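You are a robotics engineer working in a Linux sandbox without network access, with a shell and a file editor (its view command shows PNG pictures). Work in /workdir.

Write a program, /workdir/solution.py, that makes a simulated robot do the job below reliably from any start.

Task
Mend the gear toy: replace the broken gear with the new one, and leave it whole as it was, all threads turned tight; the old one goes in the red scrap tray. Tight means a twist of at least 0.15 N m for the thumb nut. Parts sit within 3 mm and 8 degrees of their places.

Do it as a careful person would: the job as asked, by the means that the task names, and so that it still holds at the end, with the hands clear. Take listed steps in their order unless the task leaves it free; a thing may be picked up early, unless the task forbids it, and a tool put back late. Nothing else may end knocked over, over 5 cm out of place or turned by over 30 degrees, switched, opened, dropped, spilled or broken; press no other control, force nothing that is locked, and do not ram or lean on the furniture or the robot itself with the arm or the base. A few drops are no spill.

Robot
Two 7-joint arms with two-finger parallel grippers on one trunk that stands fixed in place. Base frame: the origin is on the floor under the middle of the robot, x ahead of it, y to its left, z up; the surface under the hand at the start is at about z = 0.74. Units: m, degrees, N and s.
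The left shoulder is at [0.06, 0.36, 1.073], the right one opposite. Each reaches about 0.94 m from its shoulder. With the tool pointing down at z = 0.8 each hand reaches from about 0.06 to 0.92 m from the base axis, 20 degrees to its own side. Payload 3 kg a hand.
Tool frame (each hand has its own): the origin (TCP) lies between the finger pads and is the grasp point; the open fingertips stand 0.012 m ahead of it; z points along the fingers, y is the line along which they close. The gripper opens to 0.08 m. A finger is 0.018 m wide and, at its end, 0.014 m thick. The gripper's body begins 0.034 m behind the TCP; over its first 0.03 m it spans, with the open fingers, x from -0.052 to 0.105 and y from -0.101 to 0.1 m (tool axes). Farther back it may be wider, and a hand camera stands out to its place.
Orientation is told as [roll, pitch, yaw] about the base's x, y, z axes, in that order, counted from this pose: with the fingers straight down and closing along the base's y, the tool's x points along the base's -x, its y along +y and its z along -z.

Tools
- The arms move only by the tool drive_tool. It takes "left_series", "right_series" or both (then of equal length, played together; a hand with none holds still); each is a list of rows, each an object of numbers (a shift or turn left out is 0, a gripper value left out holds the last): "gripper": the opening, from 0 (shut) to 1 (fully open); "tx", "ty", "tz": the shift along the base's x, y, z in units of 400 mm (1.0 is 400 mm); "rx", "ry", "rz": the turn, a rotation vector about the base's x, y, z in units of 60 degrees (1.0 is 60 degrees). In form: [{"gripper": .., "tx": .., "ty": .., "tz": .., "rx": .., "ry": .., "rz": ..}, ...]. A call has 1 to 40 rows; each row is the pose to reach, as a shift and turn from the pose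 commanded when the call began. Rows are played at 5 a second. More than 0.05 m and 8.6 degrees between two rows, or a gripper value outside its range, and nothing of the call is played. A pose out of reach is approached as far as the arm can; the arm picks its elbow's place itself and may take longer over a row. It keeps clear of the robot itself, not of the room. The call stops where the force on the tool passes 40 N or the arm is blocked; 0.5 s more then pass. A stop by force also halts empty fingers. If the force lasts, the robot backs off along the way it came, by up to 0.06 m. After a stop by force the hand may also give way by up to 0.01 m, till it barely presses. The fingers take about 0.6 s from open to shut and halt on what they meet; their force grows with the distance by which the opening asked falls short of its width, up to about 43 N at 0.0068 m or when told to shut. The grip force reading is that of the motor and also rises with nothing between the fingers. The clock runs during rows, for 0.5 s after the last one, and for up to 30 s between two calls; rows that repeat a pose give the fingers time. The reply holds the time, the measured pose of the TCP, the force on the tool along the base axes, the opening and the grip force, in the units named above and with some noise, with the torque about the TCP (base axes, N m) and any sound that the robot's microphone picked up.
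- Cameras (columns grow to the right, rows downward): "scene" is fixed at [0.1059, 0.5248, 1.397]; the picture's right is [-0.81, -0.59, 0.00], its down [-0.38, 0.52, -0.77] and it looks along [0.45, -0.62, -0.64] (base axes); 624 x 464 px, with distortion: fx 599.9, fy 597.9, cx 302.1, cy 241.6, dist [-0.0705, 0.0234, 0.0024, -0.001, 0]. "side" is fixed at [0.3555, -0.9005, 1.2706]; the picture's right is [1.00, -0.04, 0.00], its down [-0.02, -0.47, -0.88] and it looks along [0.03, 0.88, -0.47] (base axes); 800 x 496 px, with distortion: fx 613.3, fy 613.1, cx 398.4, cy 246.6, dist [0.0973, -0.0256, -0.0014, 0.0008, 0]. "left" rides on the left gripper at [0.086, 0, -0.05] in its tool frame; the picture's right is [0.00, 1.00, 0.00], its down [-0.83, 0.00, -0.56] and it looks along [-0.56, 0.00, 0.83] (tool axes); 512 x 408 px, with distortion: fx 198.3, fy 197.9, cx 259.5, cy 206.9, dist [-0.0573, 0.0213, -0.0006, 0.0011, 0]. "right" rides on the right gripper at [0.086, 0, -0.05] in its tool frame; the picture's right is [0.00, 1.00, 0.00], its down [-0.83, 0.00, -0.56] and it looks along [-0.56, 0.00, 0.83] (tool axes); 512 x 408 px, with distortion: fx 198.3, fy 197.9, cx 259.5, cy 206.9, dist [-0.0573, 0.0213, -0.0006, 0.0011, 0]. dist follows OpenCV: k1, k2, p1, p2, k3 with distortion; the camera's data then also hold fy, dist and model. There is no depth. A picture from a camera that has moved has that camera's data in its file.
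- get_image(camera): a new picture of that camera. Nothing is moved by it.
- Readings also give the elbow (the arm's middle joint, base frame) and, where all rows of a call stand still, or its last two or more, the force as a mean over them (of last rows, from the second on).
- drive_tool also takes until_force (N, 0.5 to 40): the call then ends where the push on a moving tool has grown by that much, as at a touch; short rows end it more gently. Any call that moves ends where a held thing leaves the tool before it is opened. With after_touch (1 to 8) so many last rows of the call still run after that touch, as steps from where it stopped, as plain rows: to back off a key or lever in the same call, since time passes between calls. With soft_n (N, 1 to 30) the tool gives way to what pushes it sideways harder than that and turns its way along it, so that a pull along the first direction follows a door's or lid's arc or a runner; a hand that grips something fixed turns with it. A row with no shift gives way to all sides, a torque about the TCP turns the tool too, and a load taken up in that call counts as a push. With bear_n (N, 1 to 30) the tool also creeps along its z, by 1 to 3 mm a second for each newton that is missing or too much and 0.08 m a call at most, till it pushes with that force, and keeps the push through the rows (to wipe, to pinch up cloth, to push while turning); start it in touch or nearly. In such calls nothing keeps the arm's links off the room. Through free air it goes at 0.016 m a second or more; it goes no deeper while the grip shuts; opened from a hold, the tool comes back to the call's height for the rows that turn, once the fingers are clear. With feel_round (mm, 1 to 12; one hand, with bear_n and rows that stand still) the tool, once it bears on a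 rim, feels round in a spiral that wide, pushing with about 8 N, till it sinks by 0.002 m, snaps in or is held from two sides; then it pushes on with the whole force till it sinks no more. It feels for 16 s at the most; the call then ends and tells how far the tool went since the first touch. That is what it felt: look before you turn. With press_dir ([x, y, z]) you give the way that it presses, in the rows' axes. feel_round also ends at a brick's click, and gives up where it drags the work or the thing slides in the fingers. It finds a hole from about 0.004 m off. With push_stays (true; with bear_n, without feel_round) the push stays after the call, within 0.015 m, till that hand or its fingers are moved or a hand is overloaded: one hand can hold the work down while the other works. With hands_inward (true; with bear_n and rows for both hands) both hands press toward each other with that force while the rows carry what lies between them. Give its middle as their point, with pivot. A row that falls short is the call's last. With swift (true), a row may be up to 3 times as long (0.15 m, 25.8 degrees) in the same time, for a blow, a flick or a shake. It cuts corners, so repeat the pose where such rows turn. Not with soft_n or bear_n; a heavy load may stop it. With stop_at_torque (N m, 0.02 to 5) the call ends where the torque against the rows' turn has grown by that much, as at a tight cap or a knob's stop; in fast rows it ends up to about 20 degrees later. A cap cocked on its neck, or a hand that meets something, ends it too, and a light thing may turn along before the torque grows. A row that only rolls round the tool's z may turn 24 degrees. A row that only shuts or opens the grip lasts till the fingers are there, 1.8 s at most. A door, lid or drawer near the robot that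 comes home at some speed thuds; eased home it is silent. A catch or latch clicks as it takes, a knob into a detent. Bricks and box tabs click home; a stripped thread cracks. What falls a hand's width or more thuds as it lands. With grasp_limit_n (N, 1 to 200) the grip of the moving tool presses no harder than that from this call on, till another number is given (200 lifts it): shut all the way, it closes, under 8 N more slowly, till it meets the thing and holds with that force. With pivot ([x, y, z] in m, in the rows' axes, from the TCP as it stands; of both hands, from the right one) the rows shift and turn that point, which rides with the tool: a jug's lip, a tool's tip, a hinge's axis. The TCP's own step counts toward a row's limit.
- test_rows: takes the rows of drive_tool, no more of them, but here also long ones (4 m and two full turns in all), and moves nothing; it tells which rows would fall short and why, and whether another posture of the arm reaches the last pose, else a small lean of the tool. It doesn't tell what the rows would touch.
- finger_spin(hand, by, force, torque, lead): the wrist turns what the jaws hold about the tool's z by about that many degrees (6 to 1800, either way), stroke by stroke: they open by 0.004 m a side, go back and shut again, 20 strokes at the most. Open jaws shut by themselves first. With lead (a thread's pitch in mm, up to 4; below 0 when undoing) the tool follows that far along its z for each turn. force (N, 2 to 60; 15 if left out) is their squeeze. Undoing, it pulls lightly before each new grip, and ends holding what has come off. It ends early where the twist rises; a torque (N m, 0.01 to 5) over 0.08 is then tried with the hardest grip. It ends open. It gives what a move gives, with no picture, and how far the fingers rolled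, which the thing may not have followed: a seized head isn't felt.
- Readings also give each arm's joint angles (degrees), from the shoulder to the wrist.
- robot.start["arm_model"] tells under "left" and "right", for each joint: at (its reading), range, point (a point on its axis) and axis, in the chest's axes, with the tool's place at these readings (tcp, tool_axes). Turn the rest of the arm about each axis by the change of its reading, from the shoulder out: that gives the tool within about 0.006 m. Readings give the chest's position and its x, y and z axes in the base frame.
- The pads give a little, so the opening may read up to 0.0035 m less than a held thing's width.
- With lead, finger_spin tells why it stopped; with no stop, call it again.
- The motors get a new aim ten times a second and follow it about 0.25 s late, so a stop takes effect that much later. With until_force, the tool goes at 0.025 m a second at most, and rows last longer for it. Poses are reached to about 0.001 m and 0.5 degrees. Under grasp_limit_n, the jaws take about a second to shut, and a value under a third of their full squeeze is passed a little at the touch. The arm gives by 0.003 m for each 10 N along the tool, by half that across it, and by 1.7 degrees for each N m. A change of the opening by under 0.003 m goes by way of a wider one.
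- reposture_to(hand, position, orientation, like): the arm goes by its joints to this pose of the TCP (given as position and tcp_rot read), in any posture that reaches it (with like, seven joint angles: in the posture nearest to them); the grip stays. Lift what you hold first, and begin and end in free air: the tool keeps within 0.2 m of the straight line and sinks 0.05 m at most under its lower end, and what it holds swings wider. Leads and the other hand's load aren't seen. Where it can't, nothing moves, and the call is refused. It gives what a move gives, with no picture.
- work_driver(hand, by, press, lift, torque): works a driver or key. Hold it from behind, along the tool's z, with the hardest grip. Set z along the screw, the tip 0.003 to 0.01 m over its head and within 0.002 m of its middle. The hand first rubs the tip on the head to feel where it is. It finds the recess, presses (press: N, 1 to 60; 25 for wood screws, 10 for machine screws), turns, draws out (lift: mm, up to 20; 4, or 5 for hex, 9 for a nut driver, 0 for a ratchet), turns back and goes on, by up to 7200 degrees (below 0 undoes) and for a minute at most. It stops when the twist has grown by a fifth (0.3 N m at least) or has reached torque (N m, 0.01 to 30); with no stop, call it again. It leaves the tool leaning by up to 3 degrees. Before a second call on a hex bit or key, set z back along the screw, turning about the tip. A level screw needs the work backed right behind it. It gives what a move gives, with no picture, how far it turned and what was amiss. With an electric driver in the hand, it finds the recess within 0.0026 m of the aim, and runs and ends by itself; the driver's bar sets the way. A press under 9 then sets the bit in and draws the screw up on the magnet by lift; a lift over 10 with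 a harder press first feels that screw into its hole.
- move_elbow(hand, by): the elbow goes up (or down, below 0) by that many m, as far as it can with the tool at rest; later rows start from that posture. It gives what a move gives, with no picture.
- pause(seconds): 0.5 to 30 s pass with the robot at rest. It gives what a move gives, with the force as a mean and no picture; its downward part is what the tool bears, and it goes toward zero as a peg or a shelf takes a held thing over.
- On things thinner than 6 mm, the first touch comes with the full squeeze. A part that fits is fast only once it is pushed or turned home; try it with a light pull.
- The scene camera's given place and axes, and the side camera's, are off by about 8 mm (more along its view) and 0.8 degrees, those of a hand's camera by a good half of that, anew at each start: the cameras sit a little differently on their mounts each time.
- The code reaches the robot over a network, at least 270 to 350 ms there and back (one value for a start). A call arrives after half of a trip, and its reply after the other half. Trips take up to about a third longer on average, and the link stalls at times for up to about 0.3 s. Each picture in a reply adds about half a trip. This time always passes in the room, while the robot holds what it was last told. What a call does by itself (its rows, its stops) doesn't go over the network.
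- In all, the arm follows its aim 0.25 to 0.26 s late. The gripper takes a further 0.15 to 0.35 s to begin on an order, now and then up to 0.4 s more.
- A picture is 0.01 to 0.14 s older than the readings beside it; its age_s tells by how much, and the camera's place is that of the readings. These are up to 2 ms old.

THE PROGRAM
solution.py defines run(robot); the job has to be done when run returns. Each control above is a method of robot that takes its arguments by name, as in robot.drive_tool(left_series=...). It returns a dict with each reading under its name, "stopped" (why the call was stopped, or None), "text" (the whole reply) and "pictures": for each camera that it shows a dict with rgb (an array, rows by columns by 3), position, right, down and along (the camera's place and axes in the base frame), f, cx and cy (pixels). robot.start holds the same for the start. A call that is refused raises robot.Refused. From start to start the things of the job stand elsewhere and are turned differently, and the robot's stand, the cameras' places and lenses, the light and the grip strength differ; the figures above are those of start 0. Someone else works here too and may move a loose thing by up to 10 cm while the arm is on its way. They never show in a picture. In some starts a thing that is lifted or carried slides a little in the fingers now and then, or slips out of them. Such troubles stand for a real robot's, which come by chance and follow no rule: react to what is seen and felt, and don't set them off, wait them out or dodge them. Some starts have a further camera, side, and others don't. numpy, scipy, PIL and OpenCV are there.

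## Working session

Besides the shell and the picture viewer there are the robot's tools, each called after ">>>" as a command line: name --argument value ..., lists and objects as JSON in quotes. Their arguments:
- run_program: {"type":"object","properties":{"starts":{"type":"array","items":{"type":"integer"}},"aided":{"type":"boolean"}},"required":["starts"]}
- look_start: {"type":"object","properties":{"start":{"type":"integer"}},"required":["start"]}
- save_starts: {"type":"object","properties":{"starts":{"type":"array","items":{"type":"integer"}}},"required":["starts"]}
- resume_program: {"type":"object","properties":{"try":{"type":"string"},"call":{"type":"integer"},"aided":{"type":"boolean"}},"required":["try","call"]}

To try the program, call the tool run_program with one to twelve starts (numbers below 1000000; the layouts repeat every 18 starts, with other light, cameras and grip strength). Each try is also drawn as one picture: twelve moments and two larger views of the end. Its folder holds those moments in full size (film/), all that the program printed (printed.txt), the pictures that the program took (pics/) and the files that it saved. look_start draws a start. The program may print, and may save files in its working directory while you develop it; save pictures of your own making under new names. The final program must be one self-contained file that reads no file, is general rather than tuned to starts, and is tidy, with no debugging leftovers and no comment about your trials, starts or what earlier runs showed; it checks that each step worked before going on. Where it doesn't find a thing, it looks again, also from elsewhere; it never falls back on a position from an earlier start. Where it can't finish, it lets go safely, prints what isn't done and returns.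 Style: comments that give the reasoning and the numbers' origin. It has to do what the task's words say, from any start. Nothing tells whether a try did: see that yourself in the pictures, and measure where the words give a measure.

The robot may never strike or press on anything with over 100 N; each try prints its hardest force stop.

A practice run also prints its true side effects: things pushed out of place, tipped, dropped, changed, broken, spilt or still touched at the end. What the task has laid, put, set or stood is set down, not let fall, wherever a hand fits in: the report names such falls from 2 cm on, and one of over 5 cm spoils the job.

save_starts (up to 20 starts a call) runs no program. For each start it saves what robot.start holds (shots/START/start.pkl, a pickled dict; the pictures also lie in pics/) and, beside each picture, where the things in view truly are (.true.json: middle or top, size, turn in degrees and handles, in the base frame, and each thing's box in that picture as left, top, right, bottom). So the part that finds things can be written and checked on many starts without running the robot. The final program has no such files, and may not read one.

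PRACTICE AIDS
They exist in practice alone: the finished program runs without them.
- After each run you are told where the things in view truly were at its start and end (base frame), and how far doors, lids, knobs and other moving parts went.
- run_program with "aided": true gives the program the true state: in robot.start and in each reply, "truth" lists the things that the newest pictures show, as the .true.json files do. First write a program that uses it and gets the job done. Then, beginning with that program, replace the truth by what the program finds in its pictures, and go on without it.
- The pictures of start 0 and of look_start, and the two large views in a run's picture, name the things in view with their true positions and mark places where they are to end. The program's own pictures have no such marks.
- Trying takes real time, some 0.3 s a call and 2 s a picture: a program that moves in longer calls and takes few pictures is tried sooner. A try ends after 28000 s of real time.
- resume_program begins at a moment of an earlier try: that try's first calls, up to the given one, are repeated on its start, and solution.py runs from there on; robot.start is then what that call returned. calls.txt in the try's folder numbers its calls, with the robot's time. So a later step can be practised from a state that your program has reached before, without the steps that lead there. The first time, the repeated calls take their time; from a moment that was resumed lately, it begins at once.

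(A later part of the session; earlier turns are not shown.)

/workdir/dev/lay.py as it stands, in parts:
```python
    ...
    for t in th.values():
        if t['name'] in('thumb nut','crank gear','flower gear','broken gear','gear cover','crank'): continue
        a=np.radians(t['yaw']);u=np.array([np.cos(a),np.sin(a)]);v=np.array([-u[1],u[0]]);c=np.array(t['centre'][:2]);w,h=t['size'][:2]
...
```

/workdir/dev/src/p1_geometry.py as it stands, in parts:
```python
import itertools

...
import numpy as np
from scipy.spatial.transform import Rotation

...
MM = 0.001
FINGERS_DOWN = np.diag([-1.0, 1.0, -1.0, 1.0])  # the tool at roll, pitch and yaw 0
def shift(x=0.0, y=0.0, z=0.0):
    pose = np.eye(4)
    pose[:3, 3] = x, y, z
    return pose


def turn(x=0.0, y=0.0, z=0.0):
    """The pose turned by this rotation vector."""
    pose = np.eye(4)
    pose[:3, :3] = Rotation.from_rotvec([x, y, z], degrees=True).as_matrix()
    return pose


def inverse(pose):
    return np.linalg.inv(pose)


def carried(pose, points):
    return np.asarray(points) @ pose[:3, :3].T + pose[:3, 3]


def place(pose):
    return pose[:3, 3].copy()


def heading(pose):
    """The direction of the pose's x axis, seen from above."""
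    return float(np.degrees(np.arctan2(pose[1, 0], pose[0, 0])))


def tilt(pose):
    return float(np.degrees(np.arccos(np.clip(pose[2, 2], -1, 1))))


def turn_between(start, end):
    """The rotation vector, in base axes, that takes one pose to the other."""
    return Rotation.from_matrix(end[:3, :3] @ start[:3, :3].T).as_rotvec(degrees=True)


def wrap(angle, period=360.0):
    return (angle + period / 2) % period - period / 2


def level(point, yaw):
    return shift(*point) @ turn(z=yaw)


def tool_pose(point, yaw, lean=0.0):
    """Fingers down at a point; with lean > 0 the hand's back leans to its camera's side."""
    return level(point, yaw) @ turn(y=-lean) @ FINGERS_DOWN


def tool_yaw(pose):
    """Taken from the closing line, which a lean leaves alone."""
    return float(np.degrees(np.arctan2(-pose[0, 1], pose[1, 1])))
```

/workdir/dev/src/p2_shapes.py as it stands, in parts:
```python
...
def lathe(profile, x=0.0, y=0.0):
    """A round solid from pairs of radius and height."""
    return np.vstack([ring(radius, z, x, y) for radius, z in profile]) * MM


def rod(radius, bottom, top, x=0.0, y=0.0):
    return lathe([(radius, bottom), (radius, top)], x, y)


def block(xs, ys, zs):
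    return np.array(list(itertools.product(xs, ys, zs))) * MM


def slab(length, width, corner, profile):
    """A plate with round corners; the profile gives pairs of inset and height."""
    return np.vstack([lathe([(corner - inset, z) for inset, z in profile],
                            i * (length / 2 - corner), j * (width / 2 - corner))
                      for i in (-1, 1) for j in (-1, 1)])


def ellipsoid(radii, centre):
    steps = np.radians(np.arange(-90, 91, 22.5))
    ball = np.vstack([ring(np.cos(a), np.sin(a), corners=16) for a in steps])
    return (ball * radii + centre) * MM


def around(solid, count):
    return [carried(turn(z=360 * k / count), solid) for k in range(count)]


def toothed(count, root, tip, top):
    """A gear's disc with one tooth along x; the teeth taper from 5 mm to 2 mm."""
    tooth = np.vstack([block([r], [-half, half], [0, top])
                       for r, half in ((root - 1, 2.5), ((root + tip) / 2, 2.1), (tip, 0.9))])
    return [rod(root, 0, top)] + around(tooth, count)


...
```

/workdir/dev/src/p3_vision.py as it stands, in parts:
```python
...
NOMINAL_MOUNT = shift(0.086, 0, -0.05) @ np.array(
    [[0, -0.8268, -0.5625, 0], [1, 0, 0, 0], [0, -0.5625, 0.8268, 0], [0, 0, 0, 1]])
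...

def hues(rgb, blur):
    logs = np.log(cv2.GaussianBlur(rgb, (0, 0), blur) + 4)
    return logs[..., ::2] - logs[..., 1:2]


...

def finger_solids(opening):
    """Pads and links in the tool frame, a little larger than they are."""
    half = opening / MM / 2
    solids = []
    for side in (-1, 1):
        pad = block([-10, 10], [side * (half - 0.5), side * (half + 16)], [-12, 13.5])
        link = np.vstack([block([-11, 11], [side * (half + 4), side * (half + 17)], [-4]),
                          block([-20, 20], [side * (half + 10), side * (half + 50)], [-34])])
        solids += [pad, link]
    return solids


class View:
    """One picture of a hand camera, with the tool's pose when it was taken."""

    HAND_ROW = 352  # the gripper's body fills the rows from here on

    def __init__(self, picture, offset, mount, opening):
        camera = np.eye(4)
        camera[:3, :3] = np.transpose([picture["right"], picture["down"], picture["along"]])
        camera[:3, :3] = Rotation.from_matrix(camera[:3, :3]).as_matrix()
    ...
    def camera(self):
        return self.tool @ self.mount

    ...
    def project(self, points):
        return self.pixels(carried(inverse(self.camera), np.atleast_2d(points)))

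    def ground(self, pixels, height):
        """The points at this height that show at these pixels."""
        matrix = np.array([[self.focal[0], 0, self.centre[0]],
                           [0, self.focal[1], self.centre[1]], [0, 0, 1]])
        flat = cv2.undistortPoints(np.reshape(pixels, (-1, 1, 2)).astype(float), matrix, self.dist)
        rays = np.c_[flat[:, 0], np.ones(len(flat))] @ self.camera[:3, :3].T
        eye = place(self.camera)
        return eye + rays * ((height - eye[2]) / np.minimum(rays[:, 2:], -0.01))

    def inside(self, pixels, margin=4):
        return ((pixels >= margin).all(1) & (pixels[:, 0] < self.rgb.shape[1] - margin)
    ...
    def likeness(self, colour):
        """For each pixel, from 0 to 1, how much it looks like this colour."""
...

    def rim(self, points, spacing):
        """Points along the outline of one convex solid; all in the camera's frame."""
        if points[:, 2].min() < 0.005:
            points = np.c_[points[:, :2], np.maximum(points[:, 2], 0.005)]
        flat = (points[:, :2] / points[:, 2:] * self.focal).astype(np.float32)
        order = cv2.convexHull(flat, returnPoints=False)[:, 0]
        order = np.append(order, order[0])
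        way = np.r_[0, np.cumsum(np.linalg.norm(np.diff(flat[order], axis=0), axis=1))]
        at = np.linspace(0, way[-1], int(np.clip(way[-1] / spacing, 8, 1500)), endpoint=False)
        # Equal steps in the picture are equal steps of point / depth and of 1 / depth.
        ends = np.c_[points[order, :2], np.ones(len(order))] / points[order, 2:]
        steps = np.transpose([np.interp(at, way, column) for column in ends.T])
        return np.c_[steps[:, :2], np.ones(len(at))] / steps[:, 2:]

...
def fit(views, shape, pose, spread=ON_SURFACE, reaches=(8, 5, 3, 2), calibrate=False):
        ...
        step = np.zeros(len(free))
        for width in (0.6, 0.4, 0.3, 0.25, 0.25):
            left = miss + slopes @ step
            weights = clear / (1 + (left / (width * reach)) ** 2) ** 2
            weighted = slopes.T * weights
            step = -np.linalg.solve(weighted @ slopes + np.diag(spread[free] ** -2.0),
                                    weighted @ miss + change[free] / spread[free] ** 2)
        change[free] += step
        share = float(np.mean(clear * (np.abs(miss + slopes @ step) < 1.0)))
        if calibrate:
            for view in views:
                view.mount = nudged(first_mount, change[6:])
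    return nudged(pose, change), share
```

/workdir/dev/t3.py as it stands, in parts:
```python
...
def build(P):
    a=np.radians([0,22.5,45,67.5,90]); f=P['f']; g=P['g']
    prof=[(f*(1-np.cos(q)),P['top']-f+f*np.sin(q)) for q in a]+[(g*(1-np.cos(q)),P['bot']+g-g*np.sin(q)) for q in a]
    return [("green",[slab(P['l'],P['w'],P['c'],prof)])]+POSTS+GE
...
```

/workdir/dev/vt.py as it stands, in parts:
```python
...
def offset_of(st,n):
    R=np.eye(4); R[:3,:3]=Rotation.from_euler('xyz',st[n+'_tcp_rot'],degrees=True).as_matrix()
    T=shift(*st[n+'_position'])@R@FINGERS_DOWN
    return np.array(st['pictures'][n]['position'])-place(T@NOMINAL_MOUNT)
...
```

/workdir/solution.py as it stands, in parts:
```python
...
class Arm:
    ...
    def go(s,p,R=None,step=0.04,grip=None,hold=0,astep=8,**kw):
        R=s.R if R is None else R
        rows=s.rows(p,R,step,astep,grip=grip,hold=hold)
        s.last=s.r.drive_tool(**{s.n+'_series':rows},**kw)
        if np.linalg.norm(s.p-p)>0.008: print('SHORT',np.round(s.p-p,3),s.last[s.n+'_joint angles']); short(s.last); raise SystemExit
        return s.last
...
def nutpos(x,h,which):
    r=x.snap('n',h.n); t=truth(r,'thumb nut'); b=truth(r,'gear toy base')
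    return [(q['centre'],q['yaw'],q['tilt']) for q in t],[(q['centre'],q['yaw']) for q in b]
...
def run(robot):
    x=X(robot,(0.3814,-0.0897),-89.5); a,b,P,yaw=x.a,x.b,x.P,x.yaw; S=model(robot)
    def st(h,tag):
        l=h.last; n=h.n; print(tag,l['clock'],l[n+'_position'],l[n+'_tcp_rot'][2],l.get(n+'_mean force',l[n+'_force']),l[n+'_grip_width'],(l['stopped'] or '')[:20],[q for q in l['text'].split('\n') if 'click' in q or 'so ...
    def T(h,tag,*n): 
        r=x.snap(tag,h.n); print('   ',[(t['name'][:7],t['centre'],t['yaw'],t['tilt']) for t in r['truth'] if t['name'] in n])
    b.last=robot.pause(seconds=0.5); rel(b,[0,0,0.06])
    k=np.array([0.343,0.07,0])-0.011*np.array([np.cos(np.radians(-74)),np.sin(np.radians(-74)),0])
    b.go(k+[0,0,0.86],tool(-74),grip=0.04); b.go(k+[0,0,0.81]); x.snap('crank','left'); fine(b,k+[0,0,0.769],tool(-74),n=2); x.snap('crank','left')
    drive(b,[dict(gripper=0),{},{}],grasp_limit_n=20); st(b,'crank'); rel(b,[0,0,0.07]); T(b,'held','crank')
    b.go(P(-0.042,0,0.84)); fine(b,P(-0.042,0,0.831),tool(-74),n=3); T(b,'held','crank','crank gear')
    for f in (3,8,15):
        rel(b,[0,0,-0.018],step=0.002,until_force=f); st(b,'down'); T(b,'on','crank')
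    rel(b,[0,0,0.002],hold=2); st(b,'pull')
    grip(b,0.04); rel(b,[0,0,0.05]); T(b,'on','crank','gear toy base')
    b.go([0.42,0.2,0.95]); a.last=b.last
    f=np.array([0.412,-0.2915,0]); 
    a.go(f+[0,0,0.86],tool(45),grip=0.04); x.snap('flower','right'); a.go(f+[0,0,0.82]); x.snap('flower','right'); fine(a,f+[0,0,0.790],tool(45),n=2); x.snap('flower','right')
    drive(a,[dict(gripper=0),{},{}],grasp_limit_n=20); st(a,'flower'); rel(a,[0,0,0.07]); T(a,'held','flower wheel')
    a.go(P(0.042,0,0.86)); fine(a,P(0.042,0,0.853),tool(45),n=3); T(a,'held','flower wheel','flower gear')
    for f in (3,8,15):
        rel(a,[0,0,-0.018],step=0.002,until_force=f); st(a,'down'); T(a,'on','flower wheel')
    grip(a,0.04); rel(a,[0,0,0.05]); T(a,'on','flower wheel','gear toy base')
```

```bash
cd /workdir; python3 - <<'E'
p='dev/src/p2_shapes.py'; s=open(p).read()
a=s.index('def toothed')
s=s[:a]+'''def toothed(count, root, tip, half_widths):
    """A gear's disc with one tooth along x; the widths are at its root, middle and tip."""
    radii = (root - 1, (root + tip) / 2, tip)
    tooth = np.vstack([block([r], [-half, half], [0, 5.6]) for r, half in zip(radii, half_widths)])
    return [rod(root, 0, 5.6)] + around(tooth, count)


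def moved(shape, pose, colour=True):
    """The shape at another pose; without colour it only hides what is behind it."""
    return [(name if colour else None, [carried(pose, solid) for solid in solids])
            for name, solids in shape]


def small_gear(colour):
    return [(colour, toothed(12, 14.6, 20.2, (2.27, 2.12, 1.05))
             + [rod(6.3, 0, 21), rod(5.1, 0, 29), lathe([(3.5, 0), (3.5, 38.4), (2.5, 39.4)])])]


def big_gear(colour):
    return [(colour, toothed(16, 20.1, 26.3, (2.24, 1.61, 0.72)) + [rod(8.6, 0, 20)])]


# A shape lists (colour, solids) from the bottom up, so that later ones hide earlier ones.
BASE = [("green", [slab(209.5, 99.4, 3.8, [(3.8, -0.4), (1.1, 0.7), (0, 3.4),
                                           (0, 13.1), (1.1, 15.8), (3.8, 16.9)])]),
        (None, [solid for x in (-84, 84) for solid in (rod(9, 17, 41, x), rod(3, 41, 56, x))])]
COVER = [("clear", [block([-100, 100], [-27, 27], [0, 4])]
          + [block([-55, 55], [side * 24.5, side * 27], [0, 11]) for side in (-1, 1)])]
NUT = [("black", [lathe([(10, 0), (12.5, 2.5), (12.5, 13.8)])])]
CRANK = [("red", [rod(10.7, 0, 26), block([0, 31], [-6.6, 6.6], [20, 25.3])]),
         ("yellow", [lathe([(5.5, 25), (7.6, 37), (7.3, 41.5), (5.1, 44)], 25)])]
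FLOWER = [("pink", [rod(7, 0, 21)] + around(ellipsoid([12.9, 13.7, 4.1], [21.9, 0, 20.9]), 5)),
          ("yellow", [lathe([(10.3, 22.6), (10.5, 31.6), (10.2, 35.4), (8.3, 37.6)])])]
TRAY = [("red", [block([-58, 58], [-48, 48], [0, 4])]
         + [block([-58, 58], [side * 46, side * 49], [0, 24]) for side in (-1, 1)]
         + [block([side * 56, side * 59], [-48, 48], [0, 24]) for side in (-1, 1)])]


'''
open(p,'w').write(s)

p='dev/src/p3_vision.py'; s=open(p).read()
a=s.index('def finger_solids'); b=s.index('class View')
fs=s[a:b]; s=s[:a]+s[b:]
q=open('dev/src/p2_shapes.py').read()
q+=fs
open('dev/src/p2_shapes.py','w').write(q)
s=s.replace('''

def hues(rgb, blur):''','''
# Maps of the table from above cover all that the hands can reach on it.
CELL = 2.5 * MM
CELLS = np.dstack(np.meshgrid(np.arange(0.15, 0.95, CELL), np.arange(-0.8, 0.65, CELL),
                              indexing="ij"))


def hues(rgb, blur):''')
s=s.replace('''    def rim(self, points, spacing):''','''    def covered(self, solids):
        """The pixels that these solids, given in the base frame, and the hand itself cover."""
        mask = np.zeros(self.rgb.shape[:2], np.uint8)
        mask[self.HAND_ROW:] = 1
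        fingers = [carried(self.tool, solid) for solid in finger_solids(self.opening)]
        for solid in list(solids) + fingers:
            points = carried(inverse(self.camera), solid)
            if points[:, 2].max() > 0.02:
                corners = np.clip(self.pixels(self.rim(points, 4)), -2000, 2000)
                cv2.fillPoly(mask, [np.round(corners).astype(np.int32)], 1)
        return cv2.dilate(mask, np.ones((5, 5), np.uint8)) > 0

    def from_above(self, colour, height, hidden=()):
        """The likeness to a colour for each cell at this height; nan where it isn't seen."""
        points = np.dstack([CELLS, np.full(CELLS.shape[:2], height)]).reshape(-1, 3)
        pixels = np.float32(self.project(points).reshape(CELLS.shape))
        like = np.where(self.covered(hidden), np.float32("nan"), self.likeness(colour))
        return cv2.remap(like, np.clip(pixels, -9, 999), None, cv2.INTER_LINEAR,
                         borderValue=float("nan"))

    def rim(self, points, spacing):''')
s=s.replace('''    def ground(self, pixels, height):
        """The points at this height that show at these pixels."""
        matrix = np.array([[self.focal[0], 0, self.centre[0]],
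                           [0, self.focal[1], self.centre[1]], [0, 0, 1]])
        flat = cv2.undistortPoints(np.reshape(pixels, (-1, 1, 2)).astype(float), matrix, self.dist)
        rays = np.c_[flat[:, 0], np.ones(len(flat))] @ self.camera[:3, :3].T
        eye = place(self.camera)
        return eye + rays * ((height - eye[2]) / np.minimum(rays[:, 2:], -0.01))

''','')
s=s.rstrip()+'''


def from_above(views, colour, height, hidden=()):
    """The mean likeness over the views that see each cell; nan where none does."""
    maps = np.array([view.from_above(colour, height, hidden) for view in views])
    count = np.isfinite(maps).sum(0)
    return np.where(count > 0, np.nansum(maps, 0) / np.maximum(count, 1), np.nan)


def footprint(solids, size):
    """The cells that the solids cover from above, in a square round the origin."""
    mask = np.zeros((size, size), np.uint8)
    for solid in solids:
        corners = np.round((solid[:, 1::-1] / CELL + size // 2) * 16).astype(np.int32)
        cv2.fillConvexPoly(mask, cv2.convexHull(corners), 1, shift=4)
    return mask


def likely_poses(views, shape, rest, period, area, hidden=(), count=3):
    """Where within an area a shape's colours match best, as (score, pose), the best first.

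    rest is the shape's pose but for a shift along the table and a turn about the vertical.
    """
    posed = moved(shape, rest)
    size = 2 * int(max(np.hypot(*solid[:, :2].T).max()
                       for _, solids in posed for solid in solids) / CELL) + 11
    maps = [colour and np.float32(np.nan_to_num(
        from_above(views, colour, np.vstack(solids)[:, 2].mean(), hidden) - 0.5))
        for colour, solids in posed]
    yaws = np.linspace(0, period, int(np.ceil(period / 10)), endpoint=False)
    scores = np.zeros((len(yaws),) + CELLS.shape[:2], np.float32)
    for score, yaw in zip(scores, yaws):
        masks = [footprint(solids, size) for _, solids in moved(posed, turn(z=yaw))]
        total = 0
        for k, like in enumerate(maps):
            inner = masks[k] > sum(masks[k + 1:])
            if like is None or not inner.any():
                continue
            # A colour has to be there within its outline and missing in a band round it.
            band = cv2.dilate(masks[k], np.ones((9, 9), np.uint8)) > masks[k]
            weight = np.sqrt(inner.sum())
            score += weight * cv2.filter2D(like, -1, inner / inner.sum() - band / band.sum())
            total += weight
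        score *= area / total
    found = []
    for _ in range(count):
        k, i, j = np.unravel_index(scores.argmax(), scores.shape)
        found.append((float(scores[k, i, j]), level((*CELLS[i, j], 0), yaws[k]) @ rest))
        similar = np.abs(wrap(yaws - yaws[k], period)) < 25
        scores[similar, max(i - 8, 0):i + 9, max(j - 8, 0):j + 9] = 0
    return found


'''
open(p,'w').write(s)
E
cat > dev/t7.py <<'E'
exec(open('/workdir/dev/vt.py').read())
import sys
LAY=pickle.load(open('/workdir/dev/layouts.pkl','rb'))
TOY=BASE+moved(COVER,shift(z=.041),False)+moved(CRANK,shift(-.042,0,.048)@turn(z=15))[:1]+moved(FLOWER,shift(.042,0,.048)@turn(z=15))[:1]
for s in range(0,18,2):
    st=pickle.load(open(f'/workdir/shots/{s}/start.pkl','rb')); V=[View(st['pictures'][n],offset_of(st,n),NOMINAL_MOUNT,.08) for n in('left','right')]
    d={t['name']:t for t in LAY[s]}; area=np.ones(CELLS.shape[:2],np.float32)
    for nm,sh,per in(('gear toy base',TOY,360),('new gear',big_gear('orange'),22.5),('red scrap tray',TRAY,180)):
        t=time.time(); F=likely_poses(V,sh,shift(z=.749),per,area)
        print(s,nm[:8],d[nm]['centre'][:2],d[nm]['yaw'],[(round(a,2),np.round(place(T)[:2],3).tolist(),round(heading(T))) for a,T in F[:2]],'%.1fs'%(time.time()-t))
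E
python3 dev/t7.py
```

```text
0 gear toy [0.394, -0.068] -114.0 [(0.23, [0.395, -0.063], -110), (0.2, [0.398, -0.06], 70)] 2.1s
0 new gear [0.584, -0.402] -8.0 [(0.51, [0.583, -0.395], 7), (0.26, [0.948, -0.63], 7)] 0.1s
0 red scra [0.489, 0.126] -89.0 [(0.23, [0.673, 0.647], 40), (0.23, [0.675, 0.65], 140)] 0.3s
2 gear toy [0.404, -0.146] -88.0 [(0.53, [0.403, -0.138], -90), (0.31, [0.405, -0.218], 90)] 1.8s
2 new gear [0.522, -0.392] -175.0 [(0.56, [0.523, -0.388], 15), (0.25, [0.783, -0.558], 0)] 0.1s
2 red scra [0.489, 0.107] -90.0 [(0.63, [0.49, 0.105], 80), (0.54, [0.495, 0.097], 50)] 0.2s
4 gear toy [0.454, -0.054] -65.0 [(0.46, [0.45, -0.05], -60), (0.25, [0.49, -0.125], 120)] 1.5s
4 new gear [0.397, -0.242] 35.0 [(0.42, [0.393, -0.24], 7), (0.22, [0.68, 0.65], 0)] 0.1s
4 red scra [0.49, 0.168] -90.0 [(0.73, [0.488, 0.175], 90), (0.57, [0.49, 0.16], 0)] 0.2s
6 gear toy [0.38, -0.002] -85.0 [(0.21, [0.383, -0.0], -90), (0.18, [0.383, -0.023], -90)] 1.3s
6 new gear [0.417, -0.183] 124.0 [(0.34, [0.42, -0.173], 15), (0.25, [0.838, 0.4], 0)] 0.1s
6 red scra [0.533, 0.125] 90.0 [(0.74, [0.535, 0.127], 90), (0.6, [0.538, 0.135], 0)] 0.2s
8 gear toy [0.439, -0.078] -93.0 [(0.51, [0.44, -0.073], -90), (0.3, [0.438, -0.153], 90)] 1.3s
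8 new gear [0.551, -0.048] 29.0 [(0.58, [0.55, -0.043], 7), (0.23, [0.883, 0.465], 15)] 0.1s
8 red scra [0.456, 0.138] -46.0 [(0.43, [0.455, 0.14], 130), (0.35, [0.47, 0.135], 40)] 0.2s
10 gear toy [0.428, -0.065] -142.0 [(0.19, [0.435, -0.07], -140), (0.16, [0.91, -0.038], 180)] 1.4s
10 new gear [0.496, -0.321] -10.0 [(0.27, [0.495, -0.33], 15), (0.23, [0.905, -0.013], 15)] 0.1s
10 red scra [0.539, 0.229] -90.0 [(0.58, [0.545, 0.227], 90), (0.42, [0.54, 0.217], 0)] 0.2s
12 gear toy [0.496, -0.085] -102.0 [(0.51, [0.5, -0.085], -100), (0.28, [0.483, -0.168], 80)] 1.7s
12 new gear [0.468, -0.313] -169.0 [(0.3, [0.47, -0.315], 7), (0.23, [0.84, -0.52], 0)] 0.1s
12 red scra [0.47, 0.127] 178.0 [(0.73, [0.475, 0.12], 0), (0.56, [0.485, 0.127], 90)] 0.2s
14 gear toy [0.387, -0.182] -81.0 [(0.57, [0.39, -0.178], -80), (0.31, [0.39, -0.178], 100)] 1.9s
14 new gear [0.558, -0.459] 11.0 [(0.43, [0.558, -0.455], 7), (0.22, [0.798, -0.68], 0)] 0.1s
14 red scra [0.507, 0.068] -92.0 [(0.6, [0.508, 0.07], 90), (0.49, [0.518, 0.057], 0)] 0.2s
16 gear toy [0.478, 0.022] -77.0 [(0.55, [0.475, 0.025], -80), (0.3, [0.473, 0.047], -80)] 1.6s
16 new gear [0.488, -0.191] 45.0 [(0.43, [0.485, -0.185], 15), (0.25, [0.785, 0.432], 15)] 0.1s
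16 red scra [0.503, 0.238] -90.0 [(0.86, [0.503, 0.235], 90), (0.57, [0.5, 0.232], 160)] 0.2s
```

```bash
cd /workdir; python3 - <<'E'
p='dev/src/p1_geometry.py'; s=open(p).read()
s=s.replace("from scipy.spatial.transform import Rotation","from scipy.spatial import ConvexHull, cKDTree\nfrom scipy.spatial.transform import Rotation")
s=s.replace('''def tool_pose(''','''def raised(pose, height):
    return shift(z=height) @ pose


def spun(pose, angle):
    """The pose turned about the vertical through its own origin."""
    return level(place(pose), angle) @ shift(*-place(pose)) @ pose


def apart(first, second):
    """The distance of two poses, seen from above."""
    return float(np.linalg.norm(first[:2, 3] - second[:2, 3]))


def tool_pose(''')
open(p,'w').write(s)
p='dev/src/p3_vision.py'; s=open(p).read()
s=s.replace('''        share = float(np.mean(clear * (np.abs(miss + slopes @ step) < 1.0)))
''','''        # Each of the first two freedoms is judged by the edges that face its way: the long
        # sides of a thing still fit when it has been pushed along them.
        facing = slopes[:, :2] ** 2 / (np.sum(slopes[:, :2] ** 2, axis=1, keepdims=True) + 1e-9)
        good = clear * (np.abs(miss + slopes @ step) < 1.0)
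        share = float(np.min(good @ facing / (facing.sum(0) + 2)))
''')
open(p,'w').write(s)
E
cat > dev/src/p4_hand.py <<'E'
# ---------------------------------------------------------------------------
# Moving one hand.
# ---------------------------------------------------------------------------

class Trouble(Exception):
    """A step didn't work; the message says why."""


def row(step=(0, 0, 0), swing=(0, 0, 0), opening=None):
    """One row of drive_tool, in its units of 0.4 m, 60 degrees and the full 0.08 m opening."""
    values = dict(zip(("tx", "ty", "tz", "rx", "ry", "rz"),
                      np.r_[np.divide(step, 0.4), np.divide(swing, 60)].tolist()))
    return values if opening is None else dict(values, gripper=min(opening / 0.08, 1.0))


class Hand:
    STEP, SWING, ROLL = 0.042, 8.0, 23.5  # a little under what a row may shift, turn and roll
    WRIST_MIDDLE, WRIST_ROOM = -45, 141  # the last joint, kept 23 degrees off both its ends

    def __init__(self, robot, side, readings):
        self.robot, self.side, self.readings = robot, side, readings
        self.sign = 1 if side == "left" else -1
        self.shoulder = np.array([0.06, 0.36 * self.sign])
        self.mount = NOMINAL_MOUNT
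        # The place that a picture states is off the readings by a small, steady shift.
        self.offset = (np.asarray(robot.start["pictures"][side]["position"])
                       - place(self.pose @ NOMINAL_MOUNT))

    def read(self, name):
        return self.readings[f"{self.side}_{name}"]

    @property
    def pose(self):
        pose = shift(*self.read("position"))
        pose[:3, :3] = Rotation.from_euler("xyz", self.read("tcp_rot"), degrees=True).as_matrix()
        return pose @ FINGERS_DOWN

    @property
    def width(self):
        return self.read("grip_width")

    def look(self):
        picture = self.robot.get_image(camera=self.side)["pictures"][self.side]
        return View(picture, self.offset, self.mount, self.width)

    def polar(self, point):
        """A point's distance and direction from the shoulder, seen from above."""
        x, y = np.asarray(point)[:2] - self.shoulder
        return float(np.hypot(x, y)), float(np.degrees(np.arctan2(y, x)))

    def point_at(self, radius, direction, height):
        angle = np.radians(direction)
        return np.r_[self.shoulder + radius * np.array([np.cos(angle), np.sin(angle)]), height]

    def within_reach(self, point):
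        radius, direction = self.polar(point)
        return self.point_at(np.clip(radius, 0.35, 0.72), direction, point[2])

    def wrist(self, pose):
        """The last joint's angle off its middle, with the elbow above the line to the hand."""
        return wrap(self.sign * (tool_yaw(pose) - self.polar(place(pose))[1]) - self.WRIST_MIDDLE)

    def yaw_at(self, point, wrist):
        return self.polar(point)[1] + self.sign * (wrist + self.WRIST_MIDDLE)

    def strain(self, pose):
        """From 0 for an easy pose to infinity for one beyond the folded or the stretched arm."""
        radius = self.polar(carried(pose, [0, 0, -0.2]))[0]
        if not 0.31 < radius < 0.785 or abs(self.wrist(pose)) > self.WRIST_ROOM + 1:
            return np.inf
        return (max(0.38 - radius, 0) / 0.05) ** 2 + (max(radius - 0.62, 0) / 0.12) ** 2

    def drive(self, rows, **options):
        """Play rows; gives why they were stopped, or None."""
        try:
            reply = self.robot.drive_tool(**{f"{self.side}_series": rows}, **options)
        except self.robot.Refused as refusal:
            raise Trouble(f"the {self.side} arm refused a move: {refusal}") from refusal
        self.readings.update(reply)
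        return reply["stopped"]

    def route(self, goal, height, roll_at):
        """The poses up to a height, round the shoulder to over the goal and down to it.

        The wrist turns by itself, at the share roll_at of the way, and never through its stop.
        """
        def state(pose):
            lean = inverse(level(place(pose), tool_yaw(pose))) @ pose @ FINGERS_DOWN
            return np.r_[self.polar(place(pose)), pose[2, 3], self.wrist(pose),
                         turn_between(np.eye(4), lean)]

        def pose_of(values):
            point = self.point_at(*values[:3])
            return level(point, self.yaw_at(point, values[3])) @ turn(*values[4:]) @ FINGERS_DOWN

        first, last = state(self.pose), state(goal)
        corners = [first]
        for share, wrist in ((0, first[3]), (roll_at, first[3]), (roll_at, last[3]), (1, last[3])):
            between = first + share * (last - first)
            corners.append(np.r_[between[:2], height, wrist, between[4:]])
        corners.append(last)
        legs = []
        for start, end in zip(corners, corners[1:]):
            change = np.abs(end - start)
            length = np.linalg.norm([change[0], np.radians(change[1]) * max(start[0], end[0]),
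                                     change[2]])
            upright = np.linalg.norm(start[4:]) < 1
            count = max(length / self.STEP, (change[1] + np.linalg.norm(change[4:])) / self.SWING,
                        change[3] / (self.ROLL if upright else self.SWING))
            steps = int(np.ceil(count - 1e-6))
            legs.append([pose_of(start + (end - start) * (k + 1) / steps) for k in range(steps)])
        return legs

    def follow(self, legs, opening=None):
        """Go along a route, with a still row after each leg, as the lagging arm cuts corners."""
        poses = [pose for leg in legs for pose in leg + leg[-1:]]
        start, rows = self.pose, []
        for pose, following in zip(poses, poses[1:] + [None]):
            rows.append(row(place(pose) - place(start), turn_between(start, pose), opening))
            # A rotation vector flips at half a turn, so a call ends before that.
            if (following is None or len(rows) == 40
                    or np.linalg.norm(turn_between(start, following)) > 155):
                stopped = self.drive(rows)
                if stopped:
                    raise Trouble(f"the {self.side} hand was {stopped}")
                start, rows = pose, []
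        if poses and np.linalg.norm(place(self.pose) - place(poses[-1])) > 0.012:
            raise Trouble(f"the {self.side} hand didn't get where it was sent")

    def glide(self, goal, step=STEP, **options):
        """Go straight to a pose nearby; gives why it was stopped, or None."""
        way, swing = place(goal) - place(self.pose), turn_between(self.pose, goal)
        count = int(max(np.linalg.norm(way) / step, np.linalg.norm(swing) / self.SWING)) + 1
        shares = [(k + 1) / count for k in range(count)] + [1]
        return self.drive([row(way * share, swing * share) for share in shares], **options)

    def rise(self, height, step=0.02, **options):
        return self.glide(raised(self.pose, height), step, **options)

    def approach(self, goal):
        """Come down on a pose from above.

        Friction leaves each move up to 1 mm off, so the last stretch is taken in short moves
        that each correct the one before.
        """
        for height in (0.008, 0.003, 0, 0):
            if height == 0 and np.linalg.norm(place(self.pose) - place(goal)) < 0.45 * MM:
                break
            if self.pose[2, 3] > goal[2, 3] + height - 2 * MM or height == 0:
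                if self.glide(raised(goal, height), 0.005, until_force=6):
                    self.rise(0.03)
                    raise Trouble(f"the {self.side} hand met something on its way down")

    def push_down(self, depth, force):
        """Go down slowly by this much at the most; tells whether the force was met."""
        return bool(self.rise(-depth, 0.002, until_force=force))

    def open(self, opening):
        self.drive([row(opening=opening)])

    def shut(self, force):
        self.drive([row(opening=0), row()], grasp_limit_n=force)


E
cat > dev/src/p5_room.py <<'E'
# ---------------------------------------------------------------------------
# What stands where, and how much room a hand has among it.
# ---------------------------------------------------------------------------

TABLE = 0.74  # from the task
MAT = TABLE + 9 * MM  # the repair mat's top, found by touch


def solids_of(shape):
    return [solid for _, solids in shape for solid in solids]


def skin(solids, spacing):
    """Points about this far apart all over the solids."""
    points = []
    for solid in solids:
        for a, b, c in solid[ConvexHull(solid).simplices]:
            count = int(max(np.linalg.norm([b - a, c - b, a - c], axis=1)) / spacing) + 1
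            i, j = np.tril_indices(count + 1)
            points.append(a + np.outer(i / count, b - a) + np.outer(j / count, c - b))
    points = np.vstack(points)
    return points[np.unique(np.round(points / spacing), axis=0, return_index=True)[1]]


# The gripper's body as the task gives it, and the wrist above it.
BODY_SKIN = skin([block([-52, 105], [-101, 101], [-64, -34]), rod(55, -200, -64)], 9 * MM)


@functools.lru_cache(maxsize=None)
def hand_skin(opening_mm):
    return np.vstack([BODY_SKIN, skin(finger_solids(opening_mm * MM), 5 * MM)])


def clearance(obstacles, points, enough):
    """How near the points come to the obstacles or the mat, counted up to what is enough."""
    return float(min(obstacles.query(points, distance_upper_bound=enough)[0].min(), enough))


class Thing:
    """Something that lies by itself or rides on a carrier: the toy, the tray or a hand."""

    def __init__(self, name, shape, period):
        self.name, self.shape = name, shape
        self.period = period  # it looks the same when turned by this much; 0 if it is round
        self.carrier, self.local = None, None
        self.skin = skin(solids_of(shape), 4 * MM)

    @property
    def pose(self):
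        return self.carrier.pose @ self.local if self.carrier else self.local

    def put(self, pose, carrier=None):
        self.carrier, self.local = carrier, inverse(carrier.pose) @ pose if carrier else pose

    def solids(self):
        return solids_of(moved(self.shape, self.pose))


class Part(Thing):
    """A part of the toy.

    seat: its pose in the toy. entry: how far above that it first meets a shaft, stud or pin.
    grip: the TCP's height over its underside when it is held. width: what the fingers then read.
    """

    def __init__(self, name, shape, period, seat, entry=0, grip=0, width=0, round_grip=True):
        super().__init__(name, shape, period)
        self.seat, self.entry, self.grip, self.width = seat, entry * MM, grip * MM, width * MM
        self.opening = self.width + 16 * MM
        self.grip_turns = range(0, 360, 15 if round_grip else 180)

    def grip_pose(self, yaw, lean=0):
        """The tool's pose in the part's frame."""
        return tool_pose((0, 0, self.grip), yaw, lean)


class Table:
    """The mat and the things round it that are no part of the job, as seen from above."""

    def __init__(self, views, hidden=()):
        mat = from_above(views, "mat", MAT, hidden)
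        wood = from_above(views, "wood", TABLE, hidden)
        seen = np.isfinite(mat) & np.isfinite(wood)
        bare = cv2.morphologyEx(np.uint8(seen & (mat > 0.5)), cv2.MORPH_OPEN, np.ones((5, 5)))
        count, labels, stats, _ = cv2.connectedComponentsWithStats(bare, connectivity=4)
        if count < 2 or stats[1:, cv2.CC_STAT_AREA].max() * CELL ** 2 < 0.03:
            raise Trouble("the repair mat isn't in sight")
        bare = np.uint8(labels == 1 + stats[1:, cv2.CC_STAT_AREA].argmax())
        self.mat = cv2.fillConvexPoly(np.zeros_like(bare), cv2.convexHull(cv2.findNonZero(bare)), 1)
        # Loose things are looked for on the mat and as far off it as they may be moved.
        off_mat = cv2.distanceTransform(1 - self.mat, cv2.DIST_L2, 5) * CELL
        self.area = np.float32(off_mat < 0.1)
        self.free = cv2.morphologyEx(bare | (self.mat & ~seen), cv2.MORPH_CLOSE, np.ones((5, 5)))
        # What hides the table beyond the mat may be as tall as the leaflet, 0.27 m.
        beyond = CELLS[..., 0] > CELLS[self.mat > 0, 0].mean()
        other = np.uint8(seen & beyond & (wood < 0.15) & (off_mat > 0.008))
        other = cv2.morphologyEx(other, cv2.MORPH_OPEN, np.ones((9, 9)))
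        rim = (other > cv2.erode(other, np.ones((3, 3)))) & (off_mat < 0.2)
        self.others = np.array([(x, y, z) for x, y in CELLS[rim][::2]
                                for z in np.arange(TABLE, TABLE + 0.27, 0.008)]).reshape(-1, 3)

    def spots(self):
        """Places on the mat, 15 mm apart."""
        return CELLS[::6, ::6][self.free[::6, ::6] > 0]

    def is_free(self, points):
        """Whether all these points lie over the mat, 10 mm or more from its edge."""
        cells = np.round((points[:, :2] - CELLS[0, 0]) / CELL).astype(int)
        return bool(self.inner[tuple(np.clip(cells, 0, np.array(self.mat.shape) - 1).T)].all())

    @functools.cached_property
    def inner(self):
        return cv2.distanceTransform(self.free, cv2.DIST_L2, 5) * CELL > 0.01


E
sed -i 's/^import itertools/import functools\nimport itertools/' dev/src/p1_geometry.py
```

```text
(no output)
```

```bash
cd /workdir; python3 - <<'E'
p='dev/src/p4_hand.py'; s=open(p).read()
a=s.index('    def route('); b=s.index('    def glide(')
s=s[:a]+'''    def route(self, goal, height, turn_at, fineness=1):
        """Legs of poses: up to a height, round the shoulder to over the goal and down to it.

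        The hand turns on the spot, at the share turn_at of the way, and never through the
        wrist's stop. It stands upright for a long turn, as a plain roll may be three times as fast.
        """
        def state(pose):
            lean = inverse(level(place(pose), tool_yaw(pose))) @ pose @ FINGERS_DOWN
            return np.r_[self.polar(place(pose)), pose[2, 3], self.wrist(pose),
                         turn_between(np.eye(4), lean)]

        def pose_of(values):
            point = self.point_at(*values[:3])
            return level(point, self.yaw_at(point, values[3])) @ turn(*values[4:]) @ FINGERS_DOWN

        first, last = state(self.pose), state(goal)
        spot = np.r_[first[:2] + turn_at * (last[:2] - first[:2]), height]
        lean = first[4:] * (np.linalg.norm(first[4:]) < 1 or abs(last[3] - first[3]) < 50)
        corners = [first, np.r_[first[:2], height, first[3:]], np.r_[spot, first[3:]],
                   np.r_[spot, first[3], lean], np.r_[spot, last[3], lean], np.r_[spot, last[3:]],
                   np.r_[last[:2], height, last[3:]], last]
        legs = []
        for start, end in zip(corners, corners[1:]):
            change = np.abs(end - start)
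            length = np.linalg.norm([change[0], np.radians(change[1]) * max(start[0], end[0]),
                                     change[2]])
            count = max(length / self.STEP, (change[1] + np.linalg.norm(change[4:])) / self.SWING,
                        change[3] / (self.ROLL if np.linalg.norm(start[4:]) < 1 else self.SWING))
            steps = int(np.ceil(count * fineness - 1e-6))
            legs.append([pose_of(start + (end - start) * (k + 1) / steps) for k in range(steps)])
        return legs

    def follow(self, legs, opening=None):
        """Go along a route, with a still row after each long leg, as the arm cuts corners."""
        poses = [pose for leg in legs for pose in leg + leg[1:][-1:]]
        start, rows = self.pose, []
        for pose, following in zip(poses, poses[1:] + [None]):
            rows.append(row(place(pose) - place(start), turn_between(start, pose), opening))
            # A rotation vector flips at half a turn, so a call ends before that.
            if (following is None or len(rows) == 40
                    or np.linalg.norm(turn_between(start, following)) > 155):
                stopped = self.drive(rows)
                if stopped:
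                    raise Trouble(f"the {self.side} hand was {stopped}")
                start, rows = pose, []
        if np.linalg.norm(place(self.pose) - place(start)) > 0.012:
            raise Trouble(f"the {self.side} hand didn't get where it was sent")

'''+s[b:]
s=s.replace('''def row(step''','''class Missing(Trouble):
    """A thing isn't where it was thought to be."""

    def __init__(self, thing):
        super().__init__(f"the {thing.name} isn't where it was")
        self.thing = thing


def row(step''')
open(p,'w').write(s)
p='dev/src/p5_room.py'; s=open(p).read()
s=s.replace("come to the obstacles or the mat,","come to the obstacles,")
open(p,'w').write(s)
E
cat > dev/src/p6_bench.py <<'E'
# ---------------------------------------------------------------------------
# The work bench: keeping track of the things, and handling any one of them.
# ---------------------------------------------------------------------------

SEEN = 0.4  # a thing counts as seen when this share of its outline lies on clear edges
HOVER = 0.045  # from this far over its grip, a thing shows whole in front of the fingers
CARRY_FORCE = 25  # N; some fifty times the weight of any part


class Bench:
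    def __init__(self, robot):
        readings = dict(robot.start)
        self.hands = [Hand(robot, side, readings) for side in ("left", "right")]
        self.table = None
        self.toy = Thing("toy", BASE, 360)
        self.tray = Thing("scrap tray", TRAY, 180)
        # Headings of the seats are first guesses from the leaflet; they are measured on the toy.
        self.flower = Part("flower wheel", FLOWER, 72, level((0.042, 0, 0.048), 15), 11, 42, 20)
        self.crank = Part("crank", CRANK, 360, level((-0.042, 0, 0.048), 15), 11, 19.5, 21.3,
                          round_grip=False)
        self.nuts = [Part("thumb nut", NUT, 0, shift(x, 0, 0.045), 11, 21.5, 25)
                     for x in (-0.084, 0.084)]
        self.cover = Part("cover", COVER, 180, shift(z=0.041), 18, 13.5, 54, round_grip=False)
        self.old_gear, self.new_gear = (
            Part(name, big_gear(colour), 22.5, shift(z=0.019), 14, 23, 17)
            for name, colour in (("broken gear", "cream"), ("new gear", "orange")))
        self.small_gears = [Part(name, small_gear(colour), 30, level((x, 0, 0.019), 15))
                            for name, colour, x in (("crank gear", "red", -0.042),
                                                    ("flower gear", "blue", 0.042))]
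        self.parts = [*self.small_gears, self.old_gear, self.cover, *self.nuts,
                      self.crank, self.flower]
        for part in self.parts:
            part.carrier, part.local = self.toy, part.seat
        self.parts.append(self.new_gear)

    def things(self, but=None):
        """All whose place is known, but for one thing and what rides on it."""
        return [thing for thing in [self.toy, self.tray, *self.parts]
                if thing.local is not None and but not in (thing, thing.carrier or thing)
                and (thing.carrier is not self.toy or self.toy.local is not None)]

    def held_by(self, hand):
        return next((part for part in self.parts if part.carrier is hand), None)

    def other(self, hand):
        return self.hands[hand is self.hands[0]]

    # Looking

    def looks(self, thing, marks=()):
        """A thing's shape with what hides parts of it; only the marks keep their colours."""
        shape = list(thing.shape)
        for part in self.parts:
            if part.carrier is thing:
                shape += moved(part.shape, part.local, part in marks)
            elif isinstance(part.carrier, Hand) and part is not thing and thing.local is not None:
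                shape += moved(part.shape, inverse(thing.pose) @ part.pose, False)
        return shape

    def measure(self, view, thing, spread=None):
        """Correct a thing's pose by a picture; tells whether it was seen about there."""
        spread = spread or (30, 30, 0, 0, 0, 30 if thing.period else 0)
        pose, share = fit([view], self.looks(thing), thing.pose, spread)
        if share >= SEEN:
            thing.put(pose, thing.carrier)
        return share >= SEEN

    def overview(self, hand, point):
        """A picture from high up, leaning so that the camera looks nearly straight down."""
        point = hand.within_reach((*point[:2], 1.02))
        self.travel(hand, tool_pose(point, 0, -15), None if self.held_by(hand) else 0.08)
        return hand.look()

    def overviews(self):
        """Pictures of all the table in reach; a picture spans 0.8 m across and 0.6 m ahead."""
        for x, left, right in ((0.42, 0.16, -0.32), (0.54, 0.05, -0.45), (0.4, 0.35, -0.15)):
            yield [self.overview(hand, (x, y)) for hand, y in zip(self.hands, (left, right))]

    def recognise(self, views, thing):
        """Look for a thing all over the table; tells whether it was found."""
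        hidden = [solid for other in self.things(but=thing) for solid in other.solids()]
        marked = self.looks(thing, marks=(self.crank, self.flower))
        guesses = likely_poses(views, marked, shift(z=MAT), thing.period or 10,
                               self.table.area, hidden)
        fits = [fit(views, self.looks(thing), guess, (30, 30, 0, 0, 0, 30 if thing.period else 0))
                + (score,) for score, guess in guesses if score > 0.15]
        fits = [(share + score, pose) for pose, share, score in fits if share >= 0.25]
        if not fits:
            return False
        pose = max(fits, key=lambda entry: entry[0])[1]
        if thing.local is not None:
            # Of the headings that look alike, the one nearest to the last is taken.
            alike = 180 if thing is self.toy else thing.period or 1
            change = heading(pose) - heading(thing.pose)
            pose = spun(pose, wrap(change, alike) - change)
        thing.put(pose)
        return True

    def find(self, thing):
        """Look from above where a thing was last, and then everywhere."""
        last = place(thing.pose)
        hand = min(self.hands, key=lambda hand: hand.polar(last)[0] + bool(self.held_by(hand)))
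        if not self.recognise([self.overview(hand, last)], thing):
            if not any(self.recognise(views, thing) for views in self.overviews()):
                raise Trouble(f"the {thing.name} is nowhere to be seen")

    def survey(self):
        """Find the mat and the things of the job."""
        wanted = [self.toy, self.tray, self.new_gear]
        for views in self.overviews():
            self.table = Table(views)
            wanted = [thing for thing in wanted if not self.recognise(views, thing)]
            if not wanted:
                self.table = Table(views, [solid for thing in self.things()
                                           for solid in thing.solids()])
                return
        raise Trouble(f"the {wanted[0].name} is nowhere to be seen")

    def calibrate(self, hand):
        """Find how the hand's camera sits, from pictures of the toy at three turns of the wrist.

        The places differ too, or a turn of the camera couldn't be told from one of the toy.
        """
        views = []
        for wrist, along, height in ((0, 0, 0.19), (-115, -0.04, 0.15), (115, 0.04, 0.14)):
            point = hand.within_reach(carried(self.toy.pose, (along, 0, height)))
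            self.travel(hand, tool_pose(point, hand.yaw_at(point, wrist)), 0.08)
            views.append(hand.look())
        shape = self.looks(self.toy)
        pose, _ = fit(views, shape, self.toy.pose, reaches=(14, 10, 6, 4, 3, 2, 2), calibrate=True)
        if min(fit([view], shape, pose, (0.1, 0.1, 0, 0, 0, 0), (2,))[1] for view in views) < SEEN:
            raise Missing(self.toy)
        hand.mount = views[0].mount
        self.toy.put(pose)

    def check_hold(self, hand, view):
        """Make sure that the hand still has its part, and see how it sits in the fingers."""
        part = self.held_by(hand)
        if hand.width < part.width / 2:
            part.put(part.pose)
            raise Missing(part)
        # Between flat pads a part can only slide along them and swing about the closing line.
        tool, share = fit([view], moved(part.shape, part.local), view.tool, (1, 0.3, 1, 0.3, 2, 2))
        if share >= SEEN:
            part.local = inverse(view.tool) @ tool @ part.local

    # Getting about

    def obstacles(self, but=None, more=()):
        points = [carried(thing.pose, thing.skin) for thing in self.things(but)
                  if not isinstance(thing.carrier, Hand)]
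        around_mat = self.table.others if self.table else np.zeros((0, 3))
        return cKDTree(np.vstack([around_mat, *points, *more]))

    def make_room(self, hand, goal):
        """Swing the other arm outwards if the way leads near its hand."""
        other = self.other(hand)
        way = np.linspace(place(hand.pose), place(goal), 8)[:, :2]
        if np.linalg.norm(way - place(other.pose)[:2], axis=1).min() > 0.36:
            return
        # Each hand sweeps 0.15 m round its TCP; the rest is for the forearms.
        for direction in other.sign * np.arange(-30, 56, 5):
            point = other.point_at(0.42, direction, max(other.pose[2, 3], 0.93))
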